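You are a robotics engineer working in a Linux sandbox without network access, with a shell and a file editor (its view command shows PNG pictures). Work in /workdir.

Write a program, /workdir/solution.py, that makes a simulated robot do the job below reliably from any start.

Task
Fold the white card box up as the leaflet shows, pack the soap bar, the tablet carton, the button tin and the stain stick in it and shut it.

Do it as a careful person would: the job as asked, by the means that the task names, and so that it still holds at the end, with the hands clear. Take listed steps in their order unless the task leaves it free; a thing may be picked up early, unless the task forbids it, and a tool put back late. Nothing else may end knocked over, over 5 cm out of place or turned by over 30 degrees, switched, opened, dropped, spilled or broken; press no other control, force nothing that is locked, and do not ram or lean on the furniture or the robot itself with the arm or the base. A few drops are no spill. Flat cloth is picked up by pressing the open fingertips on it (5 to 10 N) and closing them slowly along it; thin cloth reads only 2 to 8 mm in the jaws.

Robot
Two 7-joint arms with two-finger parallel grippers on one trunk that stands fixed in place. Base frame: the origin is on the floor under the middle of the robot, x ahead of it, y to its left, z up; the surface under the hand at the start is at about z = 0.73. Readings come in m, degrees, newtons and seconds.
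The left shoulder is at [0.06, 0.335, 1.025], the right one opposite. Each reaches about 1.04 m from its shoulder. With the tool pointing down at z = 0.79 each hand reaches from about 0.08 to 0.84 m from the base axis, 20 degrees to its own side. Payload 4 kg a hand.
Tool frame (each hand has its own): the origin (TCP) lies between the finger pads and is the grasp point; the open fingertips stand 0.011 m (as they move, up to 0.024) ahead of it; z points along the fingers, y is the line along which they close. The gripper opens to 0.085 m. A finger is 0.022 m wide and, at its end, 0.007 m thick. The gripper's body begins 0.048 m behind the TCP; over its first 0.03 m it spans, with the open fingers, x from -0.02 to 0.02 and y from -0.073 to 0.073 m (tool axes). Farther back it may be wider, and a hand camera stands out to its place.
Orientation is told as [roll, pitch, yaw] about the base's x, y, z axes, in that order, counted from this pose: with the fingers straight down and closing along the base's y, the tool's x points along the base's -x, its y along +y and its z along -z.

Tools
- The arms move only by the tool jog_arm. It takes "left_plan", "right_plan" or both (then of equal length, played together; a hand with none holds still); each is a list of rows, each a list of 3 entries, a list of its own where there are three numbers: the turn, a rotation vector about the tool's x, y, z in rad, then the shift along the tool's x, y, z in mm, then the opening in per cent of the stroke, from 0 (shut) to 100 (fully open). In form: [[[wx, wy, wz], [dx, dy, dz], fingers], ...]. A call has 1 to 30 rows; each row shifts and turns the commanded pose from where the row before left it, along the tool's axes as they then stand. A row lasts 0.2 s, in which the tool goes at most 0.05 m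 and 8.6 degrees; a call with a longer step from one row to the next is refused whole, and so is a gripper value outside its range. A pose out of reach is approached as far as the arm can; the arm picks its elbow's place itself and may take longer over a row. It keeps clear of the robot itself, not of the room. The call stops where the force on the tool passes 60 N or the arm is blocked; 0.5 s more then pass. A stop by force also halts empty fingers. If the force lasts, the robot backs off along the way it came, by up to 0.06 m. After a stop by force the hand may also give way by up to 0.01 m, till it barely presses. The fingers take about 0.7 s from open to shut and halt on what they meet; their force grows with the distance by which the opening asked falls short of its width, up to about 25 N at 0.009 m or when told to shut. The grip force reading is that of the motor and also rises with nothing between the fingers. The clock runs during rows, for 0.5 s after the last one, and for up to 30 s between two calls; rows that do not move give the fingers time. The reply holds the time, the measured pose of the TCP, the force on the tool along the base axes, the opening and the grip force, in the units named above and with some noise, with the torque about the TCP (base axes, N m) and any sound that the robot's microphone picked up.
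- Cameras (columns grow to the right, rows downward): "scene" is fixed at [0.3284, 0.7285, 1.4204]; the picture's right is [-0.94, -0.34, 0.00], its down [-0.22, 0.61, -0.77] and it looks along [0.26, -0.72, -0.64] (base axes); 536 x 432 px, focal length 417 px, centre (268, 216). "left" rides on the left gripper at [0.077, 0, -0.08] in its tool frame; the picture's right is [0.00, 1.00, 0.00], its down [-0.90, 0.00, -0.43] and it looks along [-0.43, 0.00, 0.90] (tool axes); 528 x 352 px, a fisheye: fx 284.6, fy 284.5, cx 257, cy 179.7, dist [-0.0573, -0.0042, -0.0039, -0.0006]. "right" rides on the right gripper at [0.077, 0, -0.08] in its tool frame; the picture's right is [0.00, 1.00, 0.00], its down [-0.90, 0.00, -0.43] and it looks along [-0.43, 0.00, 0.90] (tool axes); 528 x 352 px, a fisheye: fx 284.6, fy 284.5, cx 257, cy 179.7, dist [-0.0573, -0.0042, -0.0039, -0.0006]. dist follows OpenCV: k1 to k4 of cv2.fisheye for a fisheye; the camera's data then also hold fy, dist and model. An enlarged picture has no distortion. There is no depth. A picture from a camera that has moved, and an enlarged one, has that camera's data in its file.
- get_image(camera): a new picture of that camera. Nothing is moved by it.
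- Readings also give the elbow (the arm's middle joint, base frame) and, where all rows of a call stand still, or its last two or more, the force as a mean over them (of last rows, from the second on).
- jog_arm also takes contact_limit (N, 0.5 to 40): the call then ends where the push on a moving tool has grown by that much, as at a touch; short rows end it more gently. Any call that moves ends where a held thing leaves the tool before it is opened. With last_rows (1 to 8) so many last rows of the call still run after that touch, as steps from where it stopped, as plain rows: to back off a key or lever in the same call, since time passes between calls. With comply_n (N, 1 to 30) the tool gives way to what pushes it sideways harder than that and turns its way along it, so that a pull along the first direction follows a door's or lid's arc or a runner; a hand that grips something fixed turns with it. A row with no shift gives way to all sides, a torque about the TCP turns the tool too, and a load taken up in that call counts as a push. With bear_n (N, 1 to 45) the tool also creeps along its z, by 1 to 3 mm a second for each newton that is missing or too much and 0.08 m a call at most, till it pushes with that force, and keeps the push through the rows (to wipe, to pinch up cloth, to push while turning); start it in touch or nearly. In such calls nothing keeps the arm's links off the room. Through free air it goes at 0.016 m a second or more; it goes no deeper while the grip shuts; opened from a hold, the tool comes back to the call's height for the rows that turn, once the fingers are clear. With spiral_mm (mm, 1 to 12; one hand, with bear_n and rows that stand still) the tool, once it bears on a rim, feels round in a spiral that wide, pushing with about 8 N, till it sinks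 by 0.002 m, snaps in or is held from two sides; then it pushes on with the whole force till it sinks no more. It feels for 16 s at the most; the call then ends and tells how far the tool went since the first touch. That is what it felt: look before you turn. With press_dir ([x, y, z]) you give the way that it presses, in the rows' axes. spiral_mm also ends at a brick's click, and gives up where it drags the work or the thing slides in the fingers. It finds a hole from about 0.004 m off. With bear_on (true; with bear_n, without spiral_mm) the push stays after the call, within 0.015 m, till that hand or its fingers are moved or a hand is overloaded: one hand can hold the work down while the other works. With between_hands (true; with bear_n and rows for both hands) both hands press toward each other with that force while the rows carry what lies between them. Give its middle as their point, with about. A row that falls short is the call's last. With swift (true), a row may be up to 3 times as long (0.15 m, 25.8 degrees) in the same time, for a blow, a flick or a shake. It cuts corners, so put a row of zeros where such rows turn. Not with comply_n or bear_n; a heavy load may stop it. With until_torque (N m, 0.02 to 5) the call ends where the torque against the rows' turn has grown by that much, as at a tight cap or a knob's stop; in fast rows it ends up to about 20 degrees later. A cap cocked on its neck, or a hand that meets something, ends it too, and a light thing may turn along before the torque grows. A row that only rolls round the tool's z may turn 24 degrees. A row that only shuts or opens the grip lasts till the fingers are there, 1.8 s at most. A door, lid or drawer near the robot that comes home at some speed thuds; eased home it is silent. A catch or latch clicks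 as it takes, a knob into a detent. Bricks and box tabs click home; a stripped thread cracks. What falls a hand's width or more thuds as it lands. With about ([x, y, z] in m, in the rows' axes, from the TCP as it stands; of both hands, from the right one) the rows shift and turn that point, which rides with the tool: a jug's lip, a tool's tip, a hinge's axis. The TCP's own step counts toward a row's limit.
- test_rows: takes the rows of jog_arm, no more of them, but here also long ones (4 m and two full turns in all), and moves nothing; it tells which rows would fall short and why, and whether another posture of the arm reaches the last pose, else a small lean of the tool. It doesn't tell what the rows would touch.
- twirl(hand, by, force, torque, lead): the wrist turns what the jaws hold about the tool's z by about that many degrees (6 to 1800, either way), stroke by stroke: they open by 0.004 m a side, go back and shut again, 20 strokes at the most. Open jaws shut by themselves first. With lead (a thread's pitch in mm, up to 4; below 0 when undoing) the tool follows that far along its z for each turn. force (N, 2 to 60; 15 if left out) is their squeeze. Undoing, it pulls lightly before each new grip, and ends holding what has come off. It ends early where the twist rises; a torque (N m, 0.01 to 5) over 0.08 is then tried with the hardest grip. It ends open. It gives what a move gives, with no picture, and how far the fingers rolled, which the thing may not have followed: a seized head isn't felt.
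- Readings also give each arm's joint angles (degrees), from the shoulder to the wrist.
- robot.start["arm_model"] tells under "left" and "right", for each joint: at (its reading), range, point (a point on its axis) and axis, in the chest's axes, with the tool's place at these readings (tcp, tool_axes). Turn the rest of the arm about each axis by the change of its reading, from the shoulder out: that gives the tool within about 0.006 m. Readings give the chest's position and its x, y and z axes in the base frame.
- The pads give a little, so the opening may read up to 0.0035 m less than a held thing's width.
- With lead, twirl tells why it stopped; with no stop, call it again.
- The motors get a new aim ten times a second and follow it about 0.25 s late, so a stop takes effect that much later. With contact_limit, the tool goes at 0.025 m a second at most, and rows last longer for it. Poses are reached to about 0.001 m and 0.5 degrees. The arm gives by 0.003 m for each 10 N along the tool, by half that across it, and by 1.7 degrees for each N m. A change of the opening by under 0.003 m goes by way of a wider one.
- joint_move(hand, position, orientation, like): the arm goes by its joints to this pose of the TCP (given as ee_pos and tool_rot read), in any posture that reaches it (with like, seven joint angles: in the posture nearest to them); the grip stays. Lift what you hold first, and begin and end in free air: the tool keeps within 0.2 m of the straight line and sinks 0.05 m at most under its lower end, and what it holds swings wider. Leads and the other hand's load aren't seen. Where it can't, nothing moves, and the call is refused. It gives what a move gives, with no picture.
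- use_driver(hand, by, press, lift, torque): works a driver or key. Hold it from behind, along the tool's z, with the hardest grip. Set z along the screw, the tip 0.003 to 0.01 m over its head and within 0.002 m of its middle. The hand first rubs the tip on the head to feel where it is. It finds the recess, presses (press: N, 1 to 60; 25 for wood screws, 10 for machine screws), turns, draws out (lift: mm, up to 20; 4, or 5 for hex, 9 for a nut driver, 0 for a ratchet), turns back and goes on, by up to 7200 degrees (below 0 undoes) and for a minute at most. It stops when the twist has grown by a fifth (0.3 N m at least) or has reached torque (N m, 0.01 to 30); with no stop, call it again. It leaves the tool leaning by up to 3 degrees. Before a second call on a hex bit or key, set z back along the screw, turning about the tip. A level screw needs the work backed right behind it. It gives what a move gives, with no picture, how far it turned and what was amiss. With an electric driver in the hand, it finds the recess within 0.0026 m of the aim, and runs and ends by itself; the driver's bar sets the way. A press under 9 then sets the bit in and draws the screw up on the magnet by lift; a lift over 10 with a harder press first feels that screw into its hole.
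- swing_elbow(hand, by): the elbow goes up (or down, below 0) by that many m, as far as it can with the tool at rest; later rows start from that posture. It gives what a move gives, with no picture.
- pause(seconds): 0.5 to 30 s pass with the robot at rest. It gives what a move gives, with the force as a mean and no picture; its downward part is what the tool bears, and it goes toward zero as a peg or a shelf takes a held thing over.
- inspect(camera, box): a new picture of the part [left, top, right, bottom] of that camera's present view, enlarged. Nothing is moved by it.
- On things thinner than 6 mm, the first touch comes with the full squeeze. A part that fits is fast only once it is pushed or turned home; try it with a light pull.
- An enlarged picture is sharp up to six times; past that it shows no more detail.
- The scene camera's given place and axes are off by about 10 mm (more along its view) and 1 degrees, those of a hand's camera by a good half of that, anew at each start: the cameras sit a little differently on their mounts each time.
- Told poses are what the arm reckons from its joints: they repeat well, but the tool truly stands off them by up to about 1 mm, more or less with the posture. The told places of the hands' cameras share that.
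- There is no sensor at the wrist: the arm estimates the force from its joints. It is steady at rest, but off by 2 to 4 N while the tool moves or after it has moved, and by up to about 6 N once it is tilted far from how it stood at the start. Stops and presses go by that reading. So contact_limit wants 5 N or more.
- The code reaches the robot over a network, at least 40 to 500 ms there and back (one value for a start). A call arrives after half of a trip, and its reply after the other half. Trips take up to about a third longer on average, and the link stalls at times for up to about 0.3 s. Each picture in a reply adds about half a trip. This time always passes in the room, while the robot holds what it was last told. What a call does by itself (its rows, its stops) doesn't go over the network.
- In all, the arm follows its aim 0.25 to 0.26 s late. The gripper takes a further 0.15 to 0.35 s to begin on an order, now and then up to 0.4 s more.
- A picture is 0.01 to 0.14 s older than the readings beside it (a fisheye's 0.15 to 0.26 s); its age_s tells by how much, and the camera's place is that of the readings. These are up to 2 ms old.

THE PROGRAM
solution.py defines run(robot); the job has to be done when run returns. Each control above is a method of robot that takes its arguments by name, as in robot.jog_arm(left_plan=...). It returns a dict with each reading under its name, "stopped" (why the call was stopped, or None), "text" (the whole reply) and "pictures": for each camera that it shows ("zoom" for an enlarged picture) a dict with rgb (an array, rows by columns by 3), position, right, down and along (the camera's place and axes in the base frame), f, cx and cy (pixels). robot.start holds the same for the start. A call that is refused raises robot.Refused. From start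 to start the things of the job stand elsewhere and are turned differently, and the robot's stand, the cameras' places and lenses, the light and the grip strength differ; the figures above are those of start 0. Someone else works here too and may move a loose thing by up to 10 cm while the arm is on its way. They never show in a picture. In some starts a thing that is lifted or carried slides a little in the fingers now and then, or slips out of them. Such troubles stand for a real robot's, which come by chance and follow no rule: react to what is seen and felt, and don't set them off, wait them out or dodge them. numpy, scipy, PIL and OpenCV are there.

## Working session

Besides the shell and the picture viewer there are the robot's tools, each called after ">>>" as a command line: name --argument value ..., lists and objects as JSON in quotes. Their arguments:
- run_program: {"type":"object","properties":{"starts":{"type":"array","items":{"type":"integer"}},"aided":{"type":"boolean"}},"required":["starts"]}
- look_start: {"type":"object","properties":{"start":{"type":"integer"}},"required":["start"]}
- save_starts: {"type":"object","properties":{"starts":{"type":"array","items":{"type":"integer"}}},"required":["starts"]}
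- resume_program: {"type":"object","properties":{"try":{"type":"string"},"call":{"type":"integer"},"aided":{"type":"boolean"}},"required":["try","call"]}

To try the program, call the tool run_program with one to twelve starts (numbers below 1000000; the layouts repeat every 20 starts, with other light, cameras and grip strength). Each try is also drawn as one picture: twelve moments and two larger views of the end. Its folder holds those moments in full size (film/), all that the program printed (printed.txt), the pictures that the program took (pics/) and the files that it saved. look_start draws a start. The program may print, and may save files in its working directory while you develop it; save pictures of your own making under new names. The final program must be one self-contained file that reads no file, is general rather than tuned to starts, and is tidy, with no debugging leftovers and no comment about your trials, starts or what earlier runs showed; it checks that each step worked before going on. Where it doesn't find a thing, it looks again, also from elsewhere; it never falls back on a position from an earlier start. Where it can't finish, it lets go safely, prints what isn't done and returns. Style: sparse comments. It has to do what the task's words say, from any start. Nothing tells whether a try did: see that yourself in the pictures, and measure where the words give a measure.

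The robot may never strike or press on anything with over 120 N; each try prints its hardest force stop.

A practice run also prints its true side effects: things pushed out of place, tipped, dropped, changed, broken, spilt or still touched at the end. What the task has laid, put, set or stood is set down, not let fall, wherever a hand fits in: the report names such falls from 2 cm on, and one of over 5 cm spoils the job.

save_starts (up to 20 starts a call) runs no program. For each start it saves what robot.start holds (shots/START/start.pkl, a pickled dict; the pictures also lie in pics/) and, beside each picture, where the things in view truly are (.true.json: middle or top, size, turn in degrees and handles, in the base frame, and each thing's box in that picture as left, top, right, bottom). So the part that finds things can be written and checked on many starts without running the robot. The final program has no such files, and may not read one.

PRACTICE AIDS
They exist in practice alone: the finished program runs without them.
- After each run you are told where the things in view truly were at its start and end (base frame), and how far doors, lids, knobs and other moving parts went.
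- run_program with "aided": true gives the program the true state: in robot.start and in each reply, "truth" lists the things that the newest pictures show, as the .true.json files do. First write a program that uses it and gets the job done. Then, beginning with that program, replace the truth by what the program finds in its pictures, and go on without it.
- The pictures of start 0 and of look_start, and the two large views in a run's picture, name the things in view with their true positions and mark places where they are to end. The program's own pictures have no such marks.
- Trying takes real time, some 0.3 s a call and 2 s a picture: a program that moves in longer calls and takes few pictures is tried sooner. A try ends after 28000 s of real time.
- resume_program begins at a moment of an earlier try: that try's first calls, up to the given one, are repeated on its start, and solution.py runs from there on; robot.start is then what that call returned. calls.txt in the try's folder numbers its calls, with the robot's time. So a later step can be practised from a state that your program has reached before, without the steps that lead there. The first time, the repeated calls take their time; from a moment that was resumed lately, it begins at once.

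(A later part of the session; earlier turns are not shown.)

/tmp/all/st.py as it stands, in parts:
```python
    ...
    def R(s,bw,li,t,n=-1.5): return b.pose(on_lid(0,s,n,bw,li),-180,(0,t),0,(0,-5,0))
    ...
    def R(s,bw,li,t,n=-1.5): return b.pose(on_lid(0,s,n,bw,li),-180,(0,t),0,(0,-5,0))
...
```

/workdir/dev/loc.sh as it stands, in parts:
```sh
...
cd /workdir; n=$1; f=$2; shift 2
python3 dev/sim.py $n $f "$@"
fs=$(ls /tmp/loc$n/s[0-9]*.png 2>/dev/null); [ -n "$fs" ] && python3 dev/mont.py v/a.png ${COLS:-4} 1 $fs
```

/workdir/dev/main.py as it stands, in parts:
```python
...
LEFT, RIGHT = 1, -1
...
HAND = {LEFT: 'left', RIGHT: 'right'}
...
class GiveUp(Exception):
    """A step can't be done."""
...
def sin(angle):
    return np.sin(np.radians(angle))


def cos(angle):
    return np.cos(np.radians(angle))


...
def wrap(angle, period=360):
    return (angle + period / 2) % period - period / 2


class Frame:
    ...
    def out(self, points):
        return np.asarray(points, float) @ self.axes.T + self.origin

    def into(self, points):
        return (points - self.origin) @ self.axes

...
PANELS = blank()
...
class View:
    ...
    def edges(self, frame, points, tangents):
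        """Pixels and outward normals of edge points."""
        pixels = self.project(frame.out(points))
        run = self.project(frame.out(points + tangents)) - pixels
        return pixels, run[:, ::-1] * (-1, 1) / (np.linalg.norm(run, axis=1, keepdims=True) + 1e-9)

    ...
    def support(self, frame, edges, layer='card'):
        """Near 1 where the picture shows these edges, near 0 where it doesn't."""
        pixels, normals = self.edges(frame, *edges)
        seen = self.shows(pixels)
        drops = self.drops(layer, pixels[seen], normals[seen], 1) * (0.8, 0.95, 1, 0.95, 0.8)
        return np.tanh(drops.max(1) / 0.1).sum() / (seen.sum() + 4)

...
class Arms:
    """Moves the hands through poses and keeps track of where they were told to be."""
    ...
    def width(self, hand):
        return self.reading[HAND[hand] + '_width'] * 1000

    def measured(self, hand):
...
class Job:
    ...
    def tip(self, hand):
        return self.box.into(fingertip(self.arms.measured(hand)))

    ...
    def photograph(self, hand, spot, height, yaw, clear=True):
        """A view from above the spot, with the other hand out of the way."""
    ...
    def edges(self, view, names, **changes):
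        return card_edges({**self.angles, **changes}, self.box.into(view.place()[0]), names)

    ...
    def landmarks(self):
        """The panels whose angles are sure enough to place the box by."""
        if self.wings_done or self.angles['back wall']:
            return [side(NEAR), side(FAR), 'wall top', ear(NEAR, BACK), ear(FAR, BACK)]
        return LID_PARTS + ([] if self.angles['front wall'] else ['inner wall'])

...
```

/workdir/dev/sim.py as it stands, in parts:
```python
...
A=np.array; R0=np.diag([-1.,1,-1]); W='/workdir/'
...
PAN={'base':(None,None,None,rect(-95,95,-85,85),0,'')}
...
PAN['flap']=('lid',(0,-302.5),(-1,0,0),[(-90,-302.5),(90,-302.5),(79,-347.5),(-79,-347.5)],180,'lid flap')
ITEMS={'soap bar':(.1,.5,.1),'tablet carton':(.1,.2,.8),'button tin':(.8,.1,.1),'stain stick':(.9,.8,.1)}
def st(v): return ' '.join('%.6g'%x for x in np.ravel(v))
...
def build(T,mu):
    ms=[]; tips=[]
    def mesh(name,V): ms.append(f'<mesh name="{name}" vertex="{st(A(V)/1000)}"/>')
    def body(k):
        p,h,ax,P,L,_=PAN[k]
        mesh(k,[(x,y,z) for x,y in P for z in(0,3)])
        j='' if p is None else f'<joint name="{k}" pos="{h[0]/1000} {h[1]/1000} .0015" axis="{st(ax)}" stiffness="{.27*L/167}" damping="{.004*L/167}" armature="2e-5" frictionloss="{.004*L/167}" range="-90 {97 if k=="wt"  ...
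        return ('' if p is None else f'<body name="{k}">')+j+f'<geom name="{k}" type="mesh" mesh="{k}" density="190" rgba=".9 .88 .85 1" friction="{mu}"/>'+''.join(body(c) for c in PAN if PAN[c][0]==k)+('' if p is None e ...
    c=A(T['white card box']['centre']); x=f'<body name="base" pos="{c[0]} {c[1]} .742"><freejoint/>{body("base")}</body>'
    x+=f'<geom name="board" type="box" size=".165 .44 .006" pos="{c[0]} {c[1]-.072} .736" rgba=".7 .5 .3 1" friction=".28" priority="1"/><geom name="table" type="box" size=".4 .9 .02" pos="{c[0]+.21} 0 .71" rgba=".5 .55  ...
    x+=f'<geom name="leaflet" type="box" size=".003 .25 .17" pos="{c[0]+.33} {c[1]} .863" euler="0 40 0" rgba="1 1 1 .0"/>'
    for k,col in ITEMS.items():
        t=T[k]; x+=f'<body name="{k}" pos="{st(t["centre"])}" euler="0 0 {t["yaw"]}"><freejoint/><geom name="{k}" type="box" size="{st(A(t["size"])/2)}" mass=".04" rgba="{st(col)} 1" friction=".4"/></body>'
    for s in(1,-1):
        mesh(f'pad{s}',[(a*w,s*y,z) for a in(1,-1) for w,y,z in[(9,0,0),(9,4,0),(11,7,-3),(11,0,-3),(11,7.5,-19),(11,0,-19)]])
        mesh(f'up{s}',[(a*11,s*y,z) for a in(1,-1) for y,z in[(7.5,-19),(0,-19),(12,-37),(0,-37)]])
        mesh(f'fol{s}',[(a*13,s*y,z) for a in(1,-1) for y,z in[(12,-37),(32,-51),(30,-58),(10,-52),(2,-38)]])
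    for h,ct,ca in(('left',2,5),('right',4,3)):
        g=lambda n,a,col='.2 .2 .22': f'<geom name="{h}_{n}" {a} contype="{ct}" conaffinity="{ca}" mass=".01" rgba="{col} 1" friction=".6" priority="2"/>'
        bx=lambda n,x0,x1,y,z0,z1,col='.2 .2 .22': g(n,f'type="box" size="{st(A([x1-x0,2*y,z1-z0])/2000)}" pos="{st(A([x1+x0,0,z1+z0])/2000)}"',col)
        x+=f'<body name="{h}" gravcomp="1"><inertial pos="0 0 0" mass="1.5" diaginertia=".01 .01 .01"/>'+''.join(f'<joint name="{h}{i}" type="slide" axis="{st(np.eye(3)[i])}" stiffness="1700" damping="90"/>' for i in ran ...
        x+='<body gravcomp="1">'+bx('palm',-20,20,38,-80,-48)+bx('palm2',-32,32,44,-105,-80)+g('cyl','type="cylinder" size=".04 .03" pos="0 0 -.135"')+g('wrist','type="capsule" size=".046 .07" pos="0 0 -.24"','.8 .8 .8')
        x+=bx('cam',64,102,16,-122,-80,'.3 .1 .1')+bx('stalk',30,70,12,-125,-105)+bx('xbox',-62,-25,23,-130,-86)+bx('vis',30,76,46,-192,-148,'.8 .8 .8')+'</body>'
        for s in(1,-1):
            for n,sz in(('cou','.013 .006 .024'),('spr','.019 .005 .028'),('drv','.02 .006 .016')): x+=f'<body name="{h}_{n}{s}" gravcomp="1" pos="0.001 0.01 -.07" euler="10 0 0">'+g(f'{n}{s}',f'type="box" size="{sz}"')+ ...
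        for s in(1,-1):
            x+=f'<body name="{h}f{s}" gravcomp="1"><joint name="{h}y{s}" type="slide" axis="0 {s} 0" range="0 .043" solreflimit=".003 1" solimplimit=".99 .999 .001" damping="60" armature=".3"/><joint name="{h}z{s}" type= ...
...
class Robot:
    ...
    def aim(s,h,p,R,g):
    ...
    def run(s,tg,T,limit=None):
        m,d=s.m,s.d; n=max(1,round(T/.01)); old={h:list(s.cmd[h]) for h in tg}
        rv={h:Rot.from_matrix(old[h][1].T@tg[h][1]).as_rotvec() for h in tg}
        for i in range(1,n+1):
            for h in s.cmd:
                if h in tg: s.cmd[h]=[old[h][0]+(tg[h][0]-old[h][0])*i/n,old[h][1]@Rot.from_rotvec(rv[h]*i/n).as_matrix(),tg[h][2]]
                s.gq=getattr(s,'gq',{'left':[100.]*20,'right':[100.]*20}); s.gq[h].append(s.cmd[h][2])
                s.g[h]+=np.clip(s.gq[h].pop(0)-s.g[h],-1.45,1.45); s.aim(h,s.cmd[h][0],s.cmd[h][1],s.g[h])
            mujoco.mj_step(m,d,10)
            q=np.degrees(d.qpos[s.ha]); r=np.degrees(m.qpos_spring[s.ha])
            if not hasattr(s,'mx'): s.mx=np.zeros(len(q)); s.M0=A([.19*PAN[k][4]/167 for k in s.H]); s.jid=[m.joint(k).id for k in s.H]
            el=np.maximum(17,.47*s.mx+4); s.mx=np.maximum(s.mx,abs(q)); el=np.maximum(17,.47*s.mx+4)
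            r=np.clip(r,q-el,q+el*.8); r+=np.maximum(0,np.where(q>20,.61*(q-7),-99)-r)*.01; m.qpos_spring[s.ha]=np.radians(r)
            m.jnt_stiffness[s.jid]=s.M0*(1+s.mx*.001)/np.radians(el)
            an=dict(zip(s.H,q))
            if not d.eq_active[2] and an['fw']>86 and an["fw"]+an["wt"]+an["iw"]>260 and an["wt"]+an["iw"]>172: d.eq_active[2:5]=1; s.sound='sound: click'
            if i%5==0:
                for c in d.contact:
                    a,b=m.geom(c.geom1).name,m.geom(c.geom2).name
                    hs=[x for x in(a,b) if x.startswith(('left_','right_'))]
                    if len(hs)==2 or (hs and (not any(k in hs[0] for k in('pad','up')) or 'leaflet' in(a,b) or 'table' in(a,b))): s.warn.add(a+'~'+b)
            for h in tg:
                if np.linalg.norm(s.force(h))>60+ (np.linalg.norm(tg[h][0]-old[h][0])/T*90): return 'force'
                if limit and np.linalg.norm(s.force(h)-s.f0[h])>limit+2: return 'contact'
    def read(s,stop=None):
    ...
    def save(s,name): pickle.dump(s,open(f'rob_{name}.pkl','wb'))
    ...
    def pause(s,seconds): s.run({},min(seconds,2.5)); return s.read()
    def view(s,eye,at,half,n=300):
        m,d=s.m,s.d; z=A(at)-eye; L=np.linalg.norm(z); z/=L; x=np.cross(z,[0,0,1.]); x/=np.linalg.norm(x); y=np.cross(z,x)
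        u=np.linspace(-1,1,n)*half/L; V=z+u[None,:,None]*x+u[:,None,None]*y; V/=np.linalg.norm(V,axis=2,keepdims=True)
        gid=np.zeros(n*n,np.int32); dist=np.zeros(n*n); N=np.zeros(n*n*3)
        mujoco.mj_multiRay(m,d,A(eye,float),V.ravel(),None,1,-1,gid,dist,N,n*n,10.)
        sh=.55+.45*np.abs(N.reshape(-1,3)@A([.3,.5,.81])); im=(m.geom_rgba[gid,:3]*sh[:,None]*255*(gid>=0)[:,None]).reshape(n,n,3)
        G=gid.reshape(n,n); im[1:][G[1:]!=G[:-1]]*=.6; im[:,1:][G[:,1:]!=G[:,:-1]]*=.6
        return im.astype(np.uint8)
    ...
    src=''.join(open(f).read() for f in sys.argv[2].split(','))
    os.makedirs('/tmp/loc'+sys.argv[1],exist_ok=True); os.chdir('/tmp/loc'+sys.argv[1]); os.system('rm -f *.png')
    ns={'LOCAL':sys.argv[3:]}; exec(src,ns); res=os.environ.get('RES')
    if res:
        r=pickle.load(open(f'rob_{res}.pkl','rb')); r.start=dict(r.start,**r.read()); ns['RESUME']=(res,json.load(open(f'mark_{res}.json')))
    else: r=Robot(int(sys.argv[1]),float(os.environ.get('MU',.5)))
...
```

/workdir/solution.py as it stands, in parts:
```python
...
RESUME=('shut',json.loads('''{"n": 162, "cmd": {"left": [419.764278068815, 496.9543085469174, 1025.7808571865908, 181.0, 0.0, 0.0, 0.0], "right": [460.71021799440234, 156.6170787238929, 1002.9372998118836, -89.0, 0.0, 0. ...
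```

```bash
    def seat_tabs(self):
        self.look()
        for x, z in ((0, 47), (-50, 44), (50, 44)):
            above = self.pose((x, 81, 72), 180)
            self.arms.go(LEFT, *self.route(LEFT, above, 72))
            self.arms.go(LEFT, self.pose((x, 81, z), 180), self.pose((x, 81, z), 180), above, step=4)
            if self.tabs_home():
                self.angles.update({side(NEAR): 90, side(FAR): 90, ear(NEAR, FRONT): 90, ear(FAR, FRONT): 90})
                return
        raise Hitch('the tabs did not click home')

    def tabs_home(self):
        return self.arms.clicks >= 2

    # ---- back wall, wings and flap

    def front_grip(self, z, opening=0, tilt=0):
        point = (0, 88 - 5 * cos(tilt) + z * sin(tilt), z * cos(tilt) + 5 * sin(tilt))
        return self.pose(point, 180, (0, -tilt), opening)

    def take_front(self):
        self.pinch(LEFT, self.front_grip(85, 50), self.front_grip(20), 9.7, 'front wall')

    def lid_grip(self, along, opening, back, lid=0, tilt=0, flap=0):
        """Fingers on both faces of the lid or, beyond its end, of the flap."""
        point = on_lid(0, 163 + (along - 163) * cos(flap), (along - 163) * sin(flap), back, lid, tilt)
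        lean = (0, 90 - tilt - back - lid - flap)
        return self.pose(point, -180, lean, opening, (0, 0, 24 - tip_length(opening)))

    def behind_lid(self, along, back, lid, lean, off=-1.5):
        return self.pose(on_lid(0, along, off, back, lid), -180, (0, lean), 0, (0, -5, 0))

    def lid_folded(self):
        self.look()
        if len(self.wings_done) < 2:
            return False
        self.measure('back wall', 15, 75, ['lid', wing(NEAR), wing(FAR)])
        return self.measure('flap', 0, 110) > 40

    def fold_lid(self):
        if self.angles['back wall']:
            self.measure('back wall', 0, 75, ['lid', wing(NEAR), wing(FAR)])
        self.take_front()
        self.take_lid()
        if len(self.wings_done) < 2:
            self.let_go(LEFT, 100)
            for s in {NEAR, FAR} - self.wings_done:
                self.fold_wing(s)
            self.take_front()
        self.fold_flap()

    def take_lid(self):
        """Grip the lid by its end and bring it up with the back wall."""
        arms, back = self.arms, self.angles['back wall']
        flap = self.angles['flap'] if len(self.wings_done) == 2 else 0
        back, lid, tilt = (back, 0, 0) if back > 15 else (back - 6, -4, 35)
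        ready = self.lid_grip(235, 100, back, lid, tilt, flap)
        arms.go(RIGHT, self.pose((0, -380, 260), -180, (0, 40)), ready + (0, 0, 50, 0, 0, 0, 0), ready)
        arms.go(LEFT, *[self.front_grip(20, 0, tilt * share) for share in (0.1, 0.6, 1)], step=15, swing=6)
        along = 172 if flap else 146
        arms.go(RIGHT, self.lid_grip(along, 100, back, lid, tilt, flap))
        arms.grip(RIGHT, 0)
        if abs(arms.width(RIGHT) - 3) > 1.5:
            arms.grip(RIGHT, 100)
            arms.go(RIGHT, ready)
            arms.go(LEFT, *[self.front_grip(20, 0, tilt * share) for share in (0.6, 0.1, 0)], step=15, swing=4)
            raise Hitch('the fingers did not get the lid')
        self.angles['back wall'] = LID_SLOPE - 3
        if tilt:
            shares = np.linspace(0, 1, 13)[1:]
            tilts = tilt * np.maximum(0, 1 - 1.6 * shares)
            arms.play({LEFT: [self.front_grip(20, 0, t) for t in tilts],
                       RIGHT: [self.lid_grip(along, 0, back + (90 - back) * share, lid * (1 - share), t)
                               for share, t in zip(shares, tilts)]})
            arms.pause(3)
            back = 90
        arms.go(RIGHT, *[self.lid_grip(along, 0, slope) for slope in np.linspace(back, LID_SLOPE, 5)[1:]])

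    def fold_wing(self, s):
        """The left hand creases the wing over while the right holds the lid."""
        lean = self.lean_for(LEFT, on_lid(s * 150, 105, 0, LID_SLOPE), (0, -32))

        def at(angle, radius, out=0, off=0):
            point = on_lid(s * (92 + radius * cos(angle) + 1.5 * sin(angle) + out), 100,
                           radius * sin(angle) - 1.5 * cos(angle) + off, LID_SLOPE)
            return self.pose(point, 180, lean, 0, (-11 * s, 0, 0))

        for most, dwell in ((167, 6), (171, 9), (174, 12)):
            self.arms.go(LEFT, at(0, 45, 14, 110), at(0, 45, 14, -12))
            self.arms.go(LEFT, *[at(angle, 45, out, -12) for angle, out in ((0, -4), (20, -6), (40, -7))],
                         *[at(angle, 32) for angle in (65, 90, 110, 130, 145, 156, most)], step=12)
            self.arms.pause(dwell)
            self.arms.go(LEFT, at(130, 34), at(105, 36), at(78, 38, 4), at(78, 40, 4, 70), step=25)
            if self.arms.width(RIGHT) < 1.5:
                raise Hitch('the lid slipped out')
            self.angles['lid'] = 3
            self.look(clear=False)
            if self.measure(wing(s), 0, 125) > 84:
                self.wings_done.add(s)
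                return
        raise Hitch(f'the {wing(s)} springs back too far')

    def fold_flap(self):
        """Roll the hand with the flap in it, then push the lid up again."""
        arms, most = self.arms, 118
        arms.grip(RIGHT, 25)
        arms.go(RIGHT, self.lid_grip(172, 25, LID_SLOPE))
        arms.grip(RIGHT, 0)
        if abs(arms.width(RIGHT) - 3) > 1.5:
            raise Hitch('the fingers did not get the flap')
        arms.go(RIGHT, *[self.lid_grip(172, 0, max(14, LID_SLOPE - 52 * share), flap=most * share)
                         for share in np.linspace(0, 1, 17)[1:]])
        arms.pause(1)
        arms.go(RIGHT, *[self.lid_grip(172, 0, 14 + 17 * share, flap=most + (66 - most) * share)
                         for share in np.linspace(0, 1, 7)[1:]])
        arms.grip(RIGHT, 30)
        arms.go(RIGHT, self.lid_grip(245, 30, 31, flap=66))
        self.push_lid_up()
        arms.pause(3)
        arms.go(RIGHT, self.behind_lid(140, 65, 0, 52), self.behind_lid(140, 35, 0, 60),
                self.pose((0, -330, 120), -180, (0, 55)), step=30)
        self.let_go(LEFT, 100)
        self.angles['lid'] = 0

    def push_lid_up(self):
        self.arms.go(RIGHT, self.pose((0, -380, 190), -180, (0, 40)), self.pose((0, -350, 100), -180, (0, 60)),
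                     self.behind_lid(140, 20, 0, 60))
        slopes = ((35, 60), (50, 58), (62, 54), (75, 48), (88, 42))
        self.arms.go(RIGHT, *[self.behind_lid(140, back, 0, lean) for back, lean in slopes], step=20)

    # ---- packing

    def floor_at(self, spot):
        """What a thing at this spot lies on, or None if it is far from the board."""
        if (abs(spot) < (95, 86)).all():
            return 3
        beyond = (abs(self.on_board((*spot, 0))[:2]) - BOARD[:2]).max()
        return 0 if beyond < 0 else -BOARD[2] / 2 if beyond < 18 else -BOARD[2] if beyond < 150 else None

    def spot(self, view, item):
        return find_item(view, item, self.white[view.hand], self.box, self.floor_at)

    def packed(self, item):
        """Whether the item lies in the box, clear of where the wings and the flap go."""
        found = self.spot(self.look(), item)
        if not found or found.size[2] > 47:
            return False
        corners = cuboid(*found.centre, found.yaw, found.size, 0)
        return abs(corners[:, 0]).max() < 89 and -84 < corners[:, 1].min() and corners[:, 1].max() < 74

    def seek(self, item):
        found = self.spot(self.look(), item)
        ends = [(LEFT, 280, 320), (RIGHT, -430, 330), (LEFT, 420, 360), (RIGHT, -560, 360),
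                (LEFT, 130, 380), (RIGHT, -290, 400)]
        for hand, y, height in sorted(ends, key=lambda end: end[0] != item.end):
            if found:
                break
            found = self.spot(self.photograph(hand, (0, y), height, hand * 270), item)
        if not found:
            raise Hitch('it is not to be seen')
        return found

    def plan_grip(self, hand, item, found):
        """Yaws for taking and for laying the item, and the least pitch with which the arm does both."""
        def reaches(spot, yaw, pitch):
            return all(in_reach(hand, self.item_grip(spot, z, yaw, pitch, 50), 6) for z in (5, 70))

        nearest = hand * 235 + wrap(found.yaw - hand * 235, 180)
        for pitch in sorted(range(-35, 36, 5), key=abs):
            for take in (nearest, nearest - hand * 180):
                for lay in sorted((hand * 90, hand * 270), key=lambda yaw: abs(yaw - take)):
                    inward = pitch * sin(lay) * item.place[1] >= 0 or abs(pitch) <= 15
                    if inward and reaches(found.centre, take, pitch) and reaches(item.place, lay, pitch):
                        return take, lay, pitch
        raise Hitch('it is out of reach')

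    def item_grip(self, spot, z, yaw, pitch, opening):
        return self.pose((*spot, z), yaw, pitch * vec(cos(yaw), sin(yaw)), opening)

    def pick(self, item):
        """Hover over the item till it is seen to lie between the fingers, then take it."""
        arms, found = self.arms, self.seek(item)
        hand = LEFT if found.centre[1] > -100 else RIGHT
        arms.go(-hand, *self.parked(-hand))
        for _ in range(4):
            take, lay, pitch = self.plan_grip(hand, item, found)
            opening = (found.size[1] + (10 if found.floor > 0 else 15)) / STROKE
            hover = self.item_grip(found.centre, found.size[2] + 45, take, pitch, opening)
            arms.go(hand, *self.route(hand, hover, 65 if abs(arms.aim[hand] - hover)[:2].max() < 30 else 100), hover)
            before, found = found, self.spot(self.snapshot(hand), item)
            if not found:
                raise Hitch('it is no longer where it was seen')
            if np.linalg.norm(found.centre - before.centre) < 10 and abs(wrap(found.yaw - before.yaw, 180)) < 10:
                break
        take += wrap(found.yaw - take, 180)
        growth = tip_length(found.size[1] / STROKE) - tip_length(opening)
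        height = 5 + 11 * abs(sin(pitch)) + max(0, found.size[2] - 30)
        arms.go(hand, self.item_grip(found.centre, found.floor + found.size[2] + 12, take, pitch, opening))
        if arms.go(hand, self.item_grip(found.centre, found.floor + height + growth, take, pitch, opening),
                   step=5, contact_limit=10):
            arms.go(hand, self.shifted(hand, (0, 0, growth + 1)))
            if self.tip(hand)[2] > found.floor + found.size[2] - 3:
                raise Hitch('a finger came down on something')
        arms.grip(hand, max(0, found.size[1] - 14) / STROKE)
        if not found.size[1] - 8 < arms.width(hand) < found.size[1] + 6:
            raise Hitch('the fingers did not get it')
        return hand, lay, pitch, height

    def put_in(self, item):
        arms = self.arms
        hand, yaw, pitch, height = self.pick(item)
        self.carrying, width, opening = hand, arms.width(hand), arms.aim[hand][6]
        arms.go(hand, self.shifted(hand, (0, 0, 20)), step=10)
        arms.go(hand, *self.route(hand, self.item_grip(item.place, height + 72, yaw, pitch, opening), height + 72),
                step=35)
        if arms.width(hand) < width - 6:
            raise Hitch('it slipped out')
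        arms.go(hand, self.item_grip(item.place, height + 25, yaw, pitch, opening), step=15, contact_limit=12)
        if self.tip(hand)[2] < height + 30:
            arms.go(hand, self.item_grip(item.place, height + 1, yaw, pitch, opening), step=4, contact_limit=7)
        arms.grip(hand, (width + 9) / STROKE)
        self.carrying = None
        arms.go(hand, self.shifted(hand, (0, 0, 90)), step=25)
        arms.go(hand, *self.parked(hand) if hand == RIGHT else [self.shifted(hand, (0, 0, 30), 0)])

    # ---- shutting

    def lid_down(self):
        self.look()
        return self.angles['back wall'] > 80 and self.measure('lid', 20, 96) > 85

    def shut(self):
        if self.angles['back wall'] < 80:
            self.lower_lid()
            self.tuck_flap()
        self.press_lid()

    def over_front(self, y, z, lean=68, offset=0):
        return self.pose((0, y, z), 180, (0, -lean), 0, (0, offset, 0))

    def lower_lid(self):
        """The left hand holds the box down while the right brings the lid over and the wings in."""
        arms = self.arms
        arms.go(LEFT, self.over_front(80, 130, 58, -7.5), self.over_front(80, 70, 58, -7.5))
        arms.go(LEFT, self.over_front(80, 50, 58, -7.5), step=8)
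        self.push_lid_up()
        way = ((140, 12, 36), (135, 24, 30), (125, 34, 26), (100, 45, 22), (70, 54, 20), (50, 60, 18))
        blocked = arms.go(RIGHT, *[self.behind_lid(along, 90, lid, lean, 0) for along, lid, lean in way],
                          step=10, contact_limit=12)
        if blocked:
            arms.go(RIGHT, self.behind_lid(135, 90, 5, 36), self.behind_lid(140, 40, 0, 58), step=20)
            raise Hitch('a wing caught on a wall')
        arms.go(LEFT, self.over_front(80, 62, 58, -7.5), self.over_front(130, 66), step=20)

    def tuck_flap(self):
        """Push the flap behind the inner wall as the lid comes down."""
        arms = self.arms

        def on_flap(lid, flap, radius):
            return self.over_front(-85 + 163 * sin(lid) + radius * sin(lid + flap),
                                   54.5 + 163 * cos(lid) + radius * cos(lid + flap))

        def on_top(lid, off=0):
            return self.behind_lid(50, 90, lid, 12 + (90 - lid) / 6, off)

        for more in (0, 5, 10):
            arms.play({LEFT: [self.over_front(130, 66), self.over_front(130, 120)],
                       RIGHT: [on_top(65 - more / 2)]}, step=15)
            arms.go(LEFT, *[on_flap(66, flap, 36) for flap in (35, 52, 70, 85, 97, 108 + more)], step=8)
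            arms.play({LEFT: [on_flap(70, 107 + more, 36), on_flap(73, 106 + more, 34), on_flap(77, 105 + more, 27)],
                       RIGHT: [on_top(70), on_top(73), on_top(77, 1)]}, step=4)
            arms.play({LEFT: [self.over_front(76 - more / 2, 65), self.over_front(100, 68)],
                       RIGHT: [on_top(80, 1), on_top(82, 2)]}, step=6)
            if self.tip(RIGHT)[2] < 65.5:
                self.angles.update({'back wall': 89, 'flap': 90})
                return
        raise Hitch('the flap did not go in')

    def press_lid(self):
        arms = self.arms
        above = self.pose((0, 55, 105), 180, (0, -20))
        arms.go(LEFT, self.pose((0, 105, 125), 180, (0, -30)), above)
        arms.go(LEFT, self.pose((0, 55, 56), 180, (0, -20)), step=5)
        arms.pause(8)
        arms.play({hand: [self.shifted(hand, (0, 0, 70))] for hand in HAND}, step=12)
        self.angles['lid'] = 90

    # ---- the whole

    def steps(self):
        yield 'finding the blank', lambda: self.board is not None, self.survey
        for s in (NEAR, FAR):
            yield f'folding the {side(s)} up', lambda s=s: self.side_stands(s), lambda s=s: self.fold_side(s)
        yield 'folding the ears in', lambda: not self.open_ears(), self.fold_ears
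        yield 'locking the front wall', self.tabs_home, self.fold_front
        yield 'folding the lid, its wings and its flap', self.lid_folded, self.fold_lid
        for item in ITEMS:
            yield f'packing the {item.name}', lambda i=item: self.packed(i), lambda i=item: self.put_in(i), 6
        yield 'shutting the box', self.lid_down, self.shut


def run(robot):
    job = Job(robot)
    steps = list(job.steps())
    try:
        while steps:
            job.attempt(*steps[0])
            steps.pop(0)
        print('The box is folded, packed and shut.')
    except (GiveUp, Hitch, robot.Refused) as trouble:
        job.withdraw()
        print(f'Stopped: {trouble}. Not done: ' + '; '.join(step[0] for step in steps) + '.')
EOF
python3 -c "import ast;ast.parse(open('/workdir/dev/main.py').read())"; wc -l dev/main.py
cat > /tmp/t1.py <<'EOF'
import sys,time,pickle; sys.path.insert(0,'/workdir/dev')
from main import *
from sim import layout
for n in range(0,20):
    s=pickle.load(open(f'/workdir/shots/{n}/start.pkl','rb')); T=layout(n); c=np.array(T['white card box']['centre'])*1000; o=[]
    for h in(1,-1):
        v=View(h,s['pictures'][HAND[h]],np.zeros(6)); box=Frame((500,90,742),0); t=time.time()
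        e=card_edges(dict.fromkeys(PANELS,0),box.into(v.place()[0]),PANELS)
        b=v.search(box,e,160,30,8); t1=time.time(); b=align(b,[(v,e)])
        o.append('%s %.1f sup %.2f (%.1fs %.1fs)'%((b.origin-c)[:2].round(1),b.yaw-wrap(T['white card box']['yaw']-180),v.support(b,e),t1-t,time.time()-t1))
    print(n,*o)
EOF
python3 /tmp/t1.py
```

```text
1104 dev/main.py
0 [-7.6 -0.4] -0.3 sup 0.80 (0.7s 0.0s) [-2.   3.2] 0.2 sup 0.74 (0.5s 0.0s)
1 [2.6 2.1] 0.3 sup 0.73 (0.7s 0.0s) [1.6 1.8] 0.7 sup 0.76 (0.6s 0.0s)
2 [-3.1 -1.7] 0.6 sup 0.90 (0.5s 0.0s) [-3.8 -6.7] 0.0 sup 0.97 (0.5s 0.0s)
3 [ 0.9 -5.5] 0.5 sup 0.96 (0.6s 0.0s) [-5.7 -3.7] 0.6 sup 0.49 (0.6s 0.0s)
4 [ 2.2 -3.7] -0.4 sup 0.95 (0.7s 0.0s) [14.8  0.8] -0.9 sup 0.97 (0.6s 0.0s)
5 [-6.7  3.7] -0.4 sup 0.54 (0.6s 0.0s) [ 3.8 -2.5] 0.1 sup 0.86 (0.6s 0.0s)
6 [-4.3  2.2] -0.4 sup 0.80 (0.5s 0.0s) [ 5.6 -0.1] 0.1 sup 0.93 (0.6s 0.0s)
7 [-5.3 -0.7] 0.0 sup 0.97 (0.6s 0.0s) [-5.3  0.2] 0.6 sup 0.95 (0.6s 0.0s)
8 [ 9.2 -5.8] 0.2 sup 0.97 (0.6s 0.0s) [-7.9 -7.4] 0.4 sup 0.80 (0.5s 0.0s)
9 [ 5.9 -3. ] 0.5 sup 0.86 (0.6s 0.0s) [0.1 1.7] -0.5 sup 0.79 (0.6s 0.0s)
10 [-0.7 -0.9] -0.3 sup 0.88 (0.6s 0.0s) [-8.8 -3.6] 0.5 sup 0.83 (0.5s 0.0s)
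11 [-2.   1.8] -1.4 sup 0.65 (0.7s 0.0s) [-3.6  1.7] 0.6 sup 0.55 (0.6s 0.0s)
12 [ 4.9 -0.4] -0.4 sup 0.71 (0.6s 0.0s) [ 3.3 -3.5] -0.5 sup 0.90 (0.6s 0.0s)
13 [1.5 8.6] 1.1 sup 0.52 (0.6s 0.0s) [ 1.7 -1.5] -0.5 sup 0.92 (0.6s 0.0s)
14 [ -2.  -10.5] 0.5 sup 0.92 (0.5s 0.0s) [ 3.2 -1.8] 0.0 sup 0.96 (0.6s 0.0s)
15 [-3.8  0.5] -0.1 sup 0.97 (0.5s 0.0s) [0.5 1.9] -0.2 sup 0.82 (0.5s 0.0s)
16 [ 8.7 -6.7] -0.2 sup 0.87 (0.5s 0.0s) [-2.6 -0.9] 0.3 sup 0.73 (0.5s 0.0s)
17 [ 0.  -2.9] -0.3 sup 0.91 (0.5s 0.0s) [-0.9 -2.3] 0.3 sup 0.98 (0.6s 0.0s)
18 [-1.5  1.1] 0.0 sup 0.93 (0.6s 0.0s) [ 2.2 -0.9] -0.4 sup 0.91 (0.5s 0.0s)
19 [-0.5 -7.5] 0.4 sup 0.96 (0.6s 0.0s) [ 7.2 -0.2] 0.2 sup 0.95 (0.6s 0.0s)
```

```bash
cd /workdir; python3 - <<'EOF'
s=open('dev/sim.py').read()
s=s.replace("ITEMS={'soap bar':(.1,.5,.1),'tablet carton':(.1,.2,.8),'button tin':(.8,.1,.1),'stain stick':(.9,.8,.1)}","ITEMS={'soap bar':(.3,.6,.28),'tablet carton':(.2,.42,.78),'button tin':(.7,.18,.15),'stain stick':(.8,.66,.2)}")
s=s.replace('rgba=".7 .5 .3 1"','rgba=".82 .67 .5 1"').replace('rgba=".5 .55 .5 1"','rgba=".55 .6 .61 1"')
s=s.replace("s.sound='sound: click'","s.sound='heard: click, click'")
s=s.replace("f'<geom name=\"{h}_{n}\" {a} contype","f'<geom name=\"{h}_{n}\" {a} group=\"{3 if n in (\"cam\",\"stalk\") else 0}\" contype")
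s=s.replace("    def view(s,","""    def get_image(s,camera):
        h=camera; m,d=s.m,s.d; c=dict(s.start['pictures'][h]); b=d.body(h); R=b.xmat.reshape(3,3)
        ax=A([[0,1,0],[-.903,0,-.4296],[-.4296,0,.903]])@R.T; c.update(position=b.xpos+R@A([.077,0,-.08]),right=ax[0],down=ax[1],along=ax[2])
        rng=np.random.default_rng(int(h=='left')+int(c['f']*10)); eye=c['position']+rng.normal(0,.003,3)@ax; ax=Rot.from_rotvec(rng.normal(0,.008,3)).as_matrix()@ax
        u,v=np.meshgrid((np.arange(528)-c['cx'])/c['f'],(np.arange(352)-c['cy'])/c['fy']); r=np.hypot(u,v)+1e-9; t=np.linspace(0,1.4,400); th=np.interp(r,t*(1+t*t*np.polyval(c['dist'][::-1],t*t)),t)
        V=np.stack([u/r*np.sin(th),v/r*np.sin(th),np.cos(th)],-1)@ax; n=u.size
        gid=np.zeros(n,np.int32); dist=np.zeros(n); N=np.zeros(n*3)
        mujoco.mj_multiRay(m,d,A(eye,float),V.ravel(),A([1,1,1,0,0,0],np.uint8),1,-1,gid,dist,N,n,10.); N=N.reshape(-1,3)
        im=m.geom_rgba[gid,:3]*(.75+.25*np.abs(N@A([.1,.2,.97])))[:,None]*240*(gid>=0)[:,None]
        for k in PAN:
            q=gid==m.geom(k).id; z=d.body(k).xmat.reshape(3,3)[:,2]; q[q]=abs(N[q]@z)<.5
            if k not in('fw','wt','lid','bw','base'): im[q]=(90,70,50)
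        c['rgb']=np.clip(cv2.GaussianBlur(im.reshape(352,528,3),(0,0),.8)+rng.normal(0,2,(352,528,3)),0,255).astype(np.uint8)
        r=s.read(); r['pictures']={h:c}; return r
    def view(s,""")
s=s.replace("ns={'LOCAL':sys.argv[3:]}","ns={'LOCAL':sys.argv[3:],'__name__':'sol'}")
open('dev/sim.py','w').write(s)
EOF
cat > dev/hooks.py <<'EOF'


# ================= development hooks
import json, pickle, time, traceback
LOG=open('log.txt','w')
def log(*a): print(*a,file=LOG); LOG.flush()
_print=print
def print(*a): _print(*a); log('PRINT',*a)
def f1(v): return '['+' '.join('%.1f'%x for x in v)+']'
TN={n:'white card box '+n.replace('near','right').replace('far','left').replace('side front','front').replace('side back','back').replace('wing','lid wing').replace('flap','lid flap') for n in PANELS if n!='base'}
SHORT={n:''.join(w[0] for w in n.split()) if ' ' in n else n for n in TN}; SHORT['front wall']='FW'
class DArms(Arms):
    n=0; T={}; seen=set()
    def call(s,control,**k):
        r=Arms.call(s,control,**k); s.n+=1
        s.seen={t['name'] for t in r.get('truth',[])}
        for t in r.get('truth',[]): s.T[t['name']]=t
        extra=[l for l in r['text'].split('\n') if not any(l.startswith(x) for x in('time_s','left_','right_','chest','truth','stops so far')) and 'joints allow' not in l and control!='get_image']
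        if extra: log('   !! #%d'%s.n,str(extra)[:260])
        return r
    def play(s,ways,**k):
        try: return Arms.play(s,ways,**k)
        finally:
            if 'TRACE' in globals():
                log('     #%d'%s.n,sys._getframe(1+(sys._getframe(1).f_code.co_name in('go','grip'))).f_code.co_name,*['%s%s e%s F%s w%.1f'%(HAND[h][0],f1(s.job.tip(h)),f1((s.measured(h)-s.aim[h])[:3]),f1(s.reading[HAND[h]+'_contact_force']),s.width(h)) for h in ways],s.job.true_angles())
import sys
class DJob(Job):
    def __init__(s,robot):
        Job.__init__(s,robot); s.arms=DArms(robot); s.arms.job=s; s.data=[]
    def true_angles(s): return ' '.join('%s=%.0f'%(SHORT[n],s.arms.T[t]['now']) for n,t in TN.items() if t in s.arms.seen and abs(s.arms.T[t]['now'])>.5 and abs(s.arms.T[t]['now']-90)>2.5)
    def true_box(s):
        t=s.arms.T.get('white card box')
        if not t or 'white card box' not in s.arms.seen: return None
        yaw=wrap(t['yaw']-180); a=s.arms.T.get(TN['flap'])
        if a and TN['flap'] in s.arms.seen and abs(a['centre'][2]-.743)<.003:
            d=np.subtract(t['centre'],a['centre']); yaw=-np.degrees(np.arctan2(d[0],d[1]))
        return Frame([t['centre'][0]*1000,t['centre'][1]*1000,742],yaw)
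    def snapshot(s,hand):
        v=Job.snapshot(s,hand); f=sys._getframe(1); who=f.f_code.co_name
        if who=='photograph': who=f.f_back.f_code.co_name
        pickle.dump(dict(hand=hand,picture=v.picture,mount=v.mount.copy(),box=(s.box.origin.copy(),s.box.yaw),board=s.board and (s.board.origin,s.board.yaw),angles=dict(s.angles),white=dict(s.white),T={k:s.arms.T[k] for k in s.arms.seen},who=who,step=s.step,marks=list(s.landmarks())),open('v%03d.pkl'%s.arms.n,'wb'))
        return v
    def report(s,tag,old=None):
        t=s.true_box(); sup=s.view.support(s.box,s.edges(s.view,s.landmarks()))
        log('  #%d t=%.0f %s sup %.2f'%(s.arms.n,s.arms.reading['time_s'],tag,sup),'moved %s'%f1([*old.into(s.box.origin)[:2],s.box.yaw-old.yaw]) if old else '','err %s'%f1([*(s.box.origin-t.origin),s.box.yaw-t.yaw]) if t else '',s.true_angles())
        if t and 'CHEAT' in globals() and np.linalg.norm((s.box.origin-t.origin)[:2])>3.5: log('  CHEAT pose'); s.box=t
    def look(s,clear=True):
        fresh=s.viewed_at!=s.arms.moves; old=s.box
        try: v=Job.look(s,clear)
        except GiveUp:
            if 'CHEAT' not in globals(): raise
            log('  CHEAT lost'); v=s.view=s.photograph(LEFT,(0,-90 if clear else 0),390,180,clear); s.viewed_at=s.arms.moves; s.box=s.true_box() or s.box
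        if fresh: s.report('look',old)
        return v
    def calibrate(s,views):
        Job.calibrate(s,views); s.view=views[-1]; t=s.true_box()
        log('  mounts',*map(f1,s.mounts.values()),'sup',' '.join('%.2f'%v.support(s.box,s.edges(v,PANELS)) for v in views),'board',f1([*s.box.into(s.board.origin),s.board.yaw-s.box.yaw]),'z %.1f'%s.box.origin[2]); s.report('calibrated')
    def measure(s,name,low,high,also=()):
        a=Job.measure(s,name,low,high,also); t=s.arms.T.get(TN[name])
        log('     %s %.0f (%.2f)'%(SHORT[name],a,s.view.support(s.box,s.edges(s.view,[name,*also]))),'true %.0f%s'%(t['now'],'' if TN[name] in s.arms.seen else '?') if t else '')
        if t and 'CHEAT' in globals() and abs(a-t['now'])>4 and (TN[name] in s.arms.seen or a<-80 or abs(a-t['now'])>15): log('  CHEAT angle'); a=s.angles[name]=t['now']
        return a
    def spot(s,view,item):
        f=Job.spot(s,view,item); t=s.arms.T.get(item.name) if item.name in s.arms.seen else None
        if f:
            e=' err %s'%f1([*(s.box.out((*f.centre,0))-np.multiply(t['centre'],1000))[:2],wrap(f.yaw+s.box.yaw-t['yaw'],180)]) if t else ''
            log('     %s %s yaw %.0f %s floor %d misfit %.1f%s'%(item.name,f1(f.centre),f.yaw,'' if f.size==item.size else f.size,f.floor,f.misfit,e))
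        return f
    def tabs_home(s): return Job.tabs_home(s)
    def attempt(s,what,*a):
        s.step=what; key=what.replace(',','').replace(' ','_')
        if 'RESUME' in globals() and not hasattr(s,'resumed'):
            if key!=RESUME['key']: return
            m=RESUME; s.resumed=1; s.box=Frame(*m['box']); s.board=m['board'] and Frame(*m['board']); s.angles=m['angles']; s.wings_done=set(m['wings']); s.arms.clicks=m['clicks']; s.arms.n=m['n']
            for h in HAND: s.mounts[h][:]=m['mounts'][str(h)]; s.white[h]=np.array(m['white'].get(str(h),[1,1,1])); s.arms.aim[h]=np.array(m['aim'][str(h)])
        J=lambda d:{h:np.asarray(v).tolist() for h,v in d.items()}
        json.dump(dict(key=key,n=s.arms.n,box=[s.box.origin.tolist(),s.box.yaw],board=s.board and [s.board.origin.tolist(),s.board.yaw],angles=J(s.angles),wings=list(s.wings_done),clicks=s.arms.clicks,mounts=J(s.mounts),white=J(s.white),aim=J(s.arms.aim)),open('mark_%s.json'%key,'w'))
        if 'LOCAL' in globals(): s.arms.robot.save(key)
        log('STEP',what,'#%d'%s.arms.n)
        if globals().get('UNTIL')==key: raise GiveUp('until')
        Job.attempt(s,what,*a)
Job=DJob
_run=run
def run(robot):
    if not hasattr(robot,'Refused'): robot.Refused=type('R',(Exception,),{})
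    try: _run(robot)
    except Exception: log(traceback.format_exc()); raise
EOF
sed -i "s/ns\['RESUME'\]=(res,json.load(open(f'mark_{res}.json')))/ns['RESUME']=json.load(open(f'mark_{res}.json'))/" dev/sim.py
sed -i "s/os.system('rm -f \*.png')/os.system('rm -f *.png' if os.environ.get('RES') else 'rm -f *')/" dev/sim.py
echo "TRACE=1" > dev/trace.py; echo "CHEAT=1" > dev/cheat.py
time python3 dev/sim.py 19 dev/main.py,dev/hooks.py 2>&1 | tail -120 | cut -c1-200
```

```text
Traceback (most recent call last):
  File "<string>", line 1190, in run
  File "<string>", line 1095, in run
  File "<string>", line 1133, in __init__
  File "<string>", line 1133, in __init__
  File "<string>", line 1133, in __init__
  [Previous line repeated 994 more times]
RecursionError: maximum recursion depth exceeded

During handling of the above exception, another exception occurred:

Traceback (most recent call last):
  File "/workdir/dev/sim.py", line 197, in <module>
    try: ns['run'](r)
         ~~~~~~~~~^^^
  File "<string>", line 1191, in run
  File "<string>", line 1110, in log
TypeError: print() got an unexpected keyword argument 'file'
real	0m1.193s
user	0m0.947s
sys	0m0.107s
```

```bash
cd /workdir; python3 - <<'EOF'
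import re
s=open('dev/hooks.py').read()
s=s.replace("def log(*a): print(*a,file=LOG); LOG.flush()\n_print=print\n","_print=print\ndef log(*a): _print(*a,file=LOG); LOG.flush()\n")
s=s.replace("class DJob(Job):","Job0=Job\nclass DJob(Job):")
s=re.sub(r"(?<![A-Za-z0])Job\.","Job0.",s)
open('dev/hooks.py','w').write(s)
EOF
time python3 dev/sim.py 19 dev/main.py,dev/hooks.py 2>&1 | tail -120 | cut -c1-200
```

```text
folding the far side up: force
letting go: force
letting go: force
letting go: force
Stopped: force. Not done: folding the far side up; folding the ears in; locking the front wall; folding the lid, its wings and its flap; packing the soap bar; packing the tablet carton; packing the bu
STEP finding the blank #0
  mounts [1.6 0.6 -3.6 0.3 -0.2 0.2] [4.2 -3.4 -1.3 0.6 -0.1 0.3] sup 0.95 0.97 0.97 0.94 0.97 0.97 board [-0.0 -72.0 0.0 -0.0] z 741.7
  #17 t=36 calibrated sup 0.97  err [0.1 -0.1 -0.3 -0.1] 
STEP folding the near side up #17
     ns 47 (0.88) true 0
  #21 t=42 look sup 0.94 moved [-34.6 -0.3 0.8] err [0.1 -0.3 -0.3 -0.1] 
  #25 t=47 look sup 0.97 moved [12.1 -0.0 -0.3] err [0.1 -0.2 -0.3 -0.1] 
  #36 t=67 look sup 0.96 moved [1.1 0.0 0.3] err [0.2 -0.2 -0.3 -0.1] ns=82
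     ns 82 (0.91) true 82
STEP folding the far side up #36
     fs 51 (0.77) true -0
   !! #37 ['WARN FOREARMS left_cou1~right_xbox right_wrist~left_cou1 right_xbox~left_fol1']
PRINT folding the far side up: force
   !! #38 ['WARN FOREARMS right_wrist~left_cou1 right_xbox~left_fol1']
   !! #39 ['WARN FOREARMS right_wrist~left_cou1 right_xbox~left_fol1']
   !! #40 ['WARN FOREARMS right_wrist~left_cou1 right_xbox~left_fol1']
PRINT letting go: force
   !! #41 ['WARN FOREARMS right_wrist~left_cou1 right_xbox~left_fol1']
   !! #42 ['WARN FOREARMS right_wrist~left_cou1 right_xbox~left_fol1']
PRINT letting go: force
   !! #43 ['WARN FOREARMS right_wrist~left_cou1 right_xbox~left_fol1']
PRINT letting go: force
PRINT Stopped: force. Not done: folding the far side up; folding the ears in; locking the front wall; folding the lid, its wings and its flap; packing the soap bar; packing the tablet carton; packing 

real	0m19.663s
user	0m19.753s
sys	0m0.239s
```

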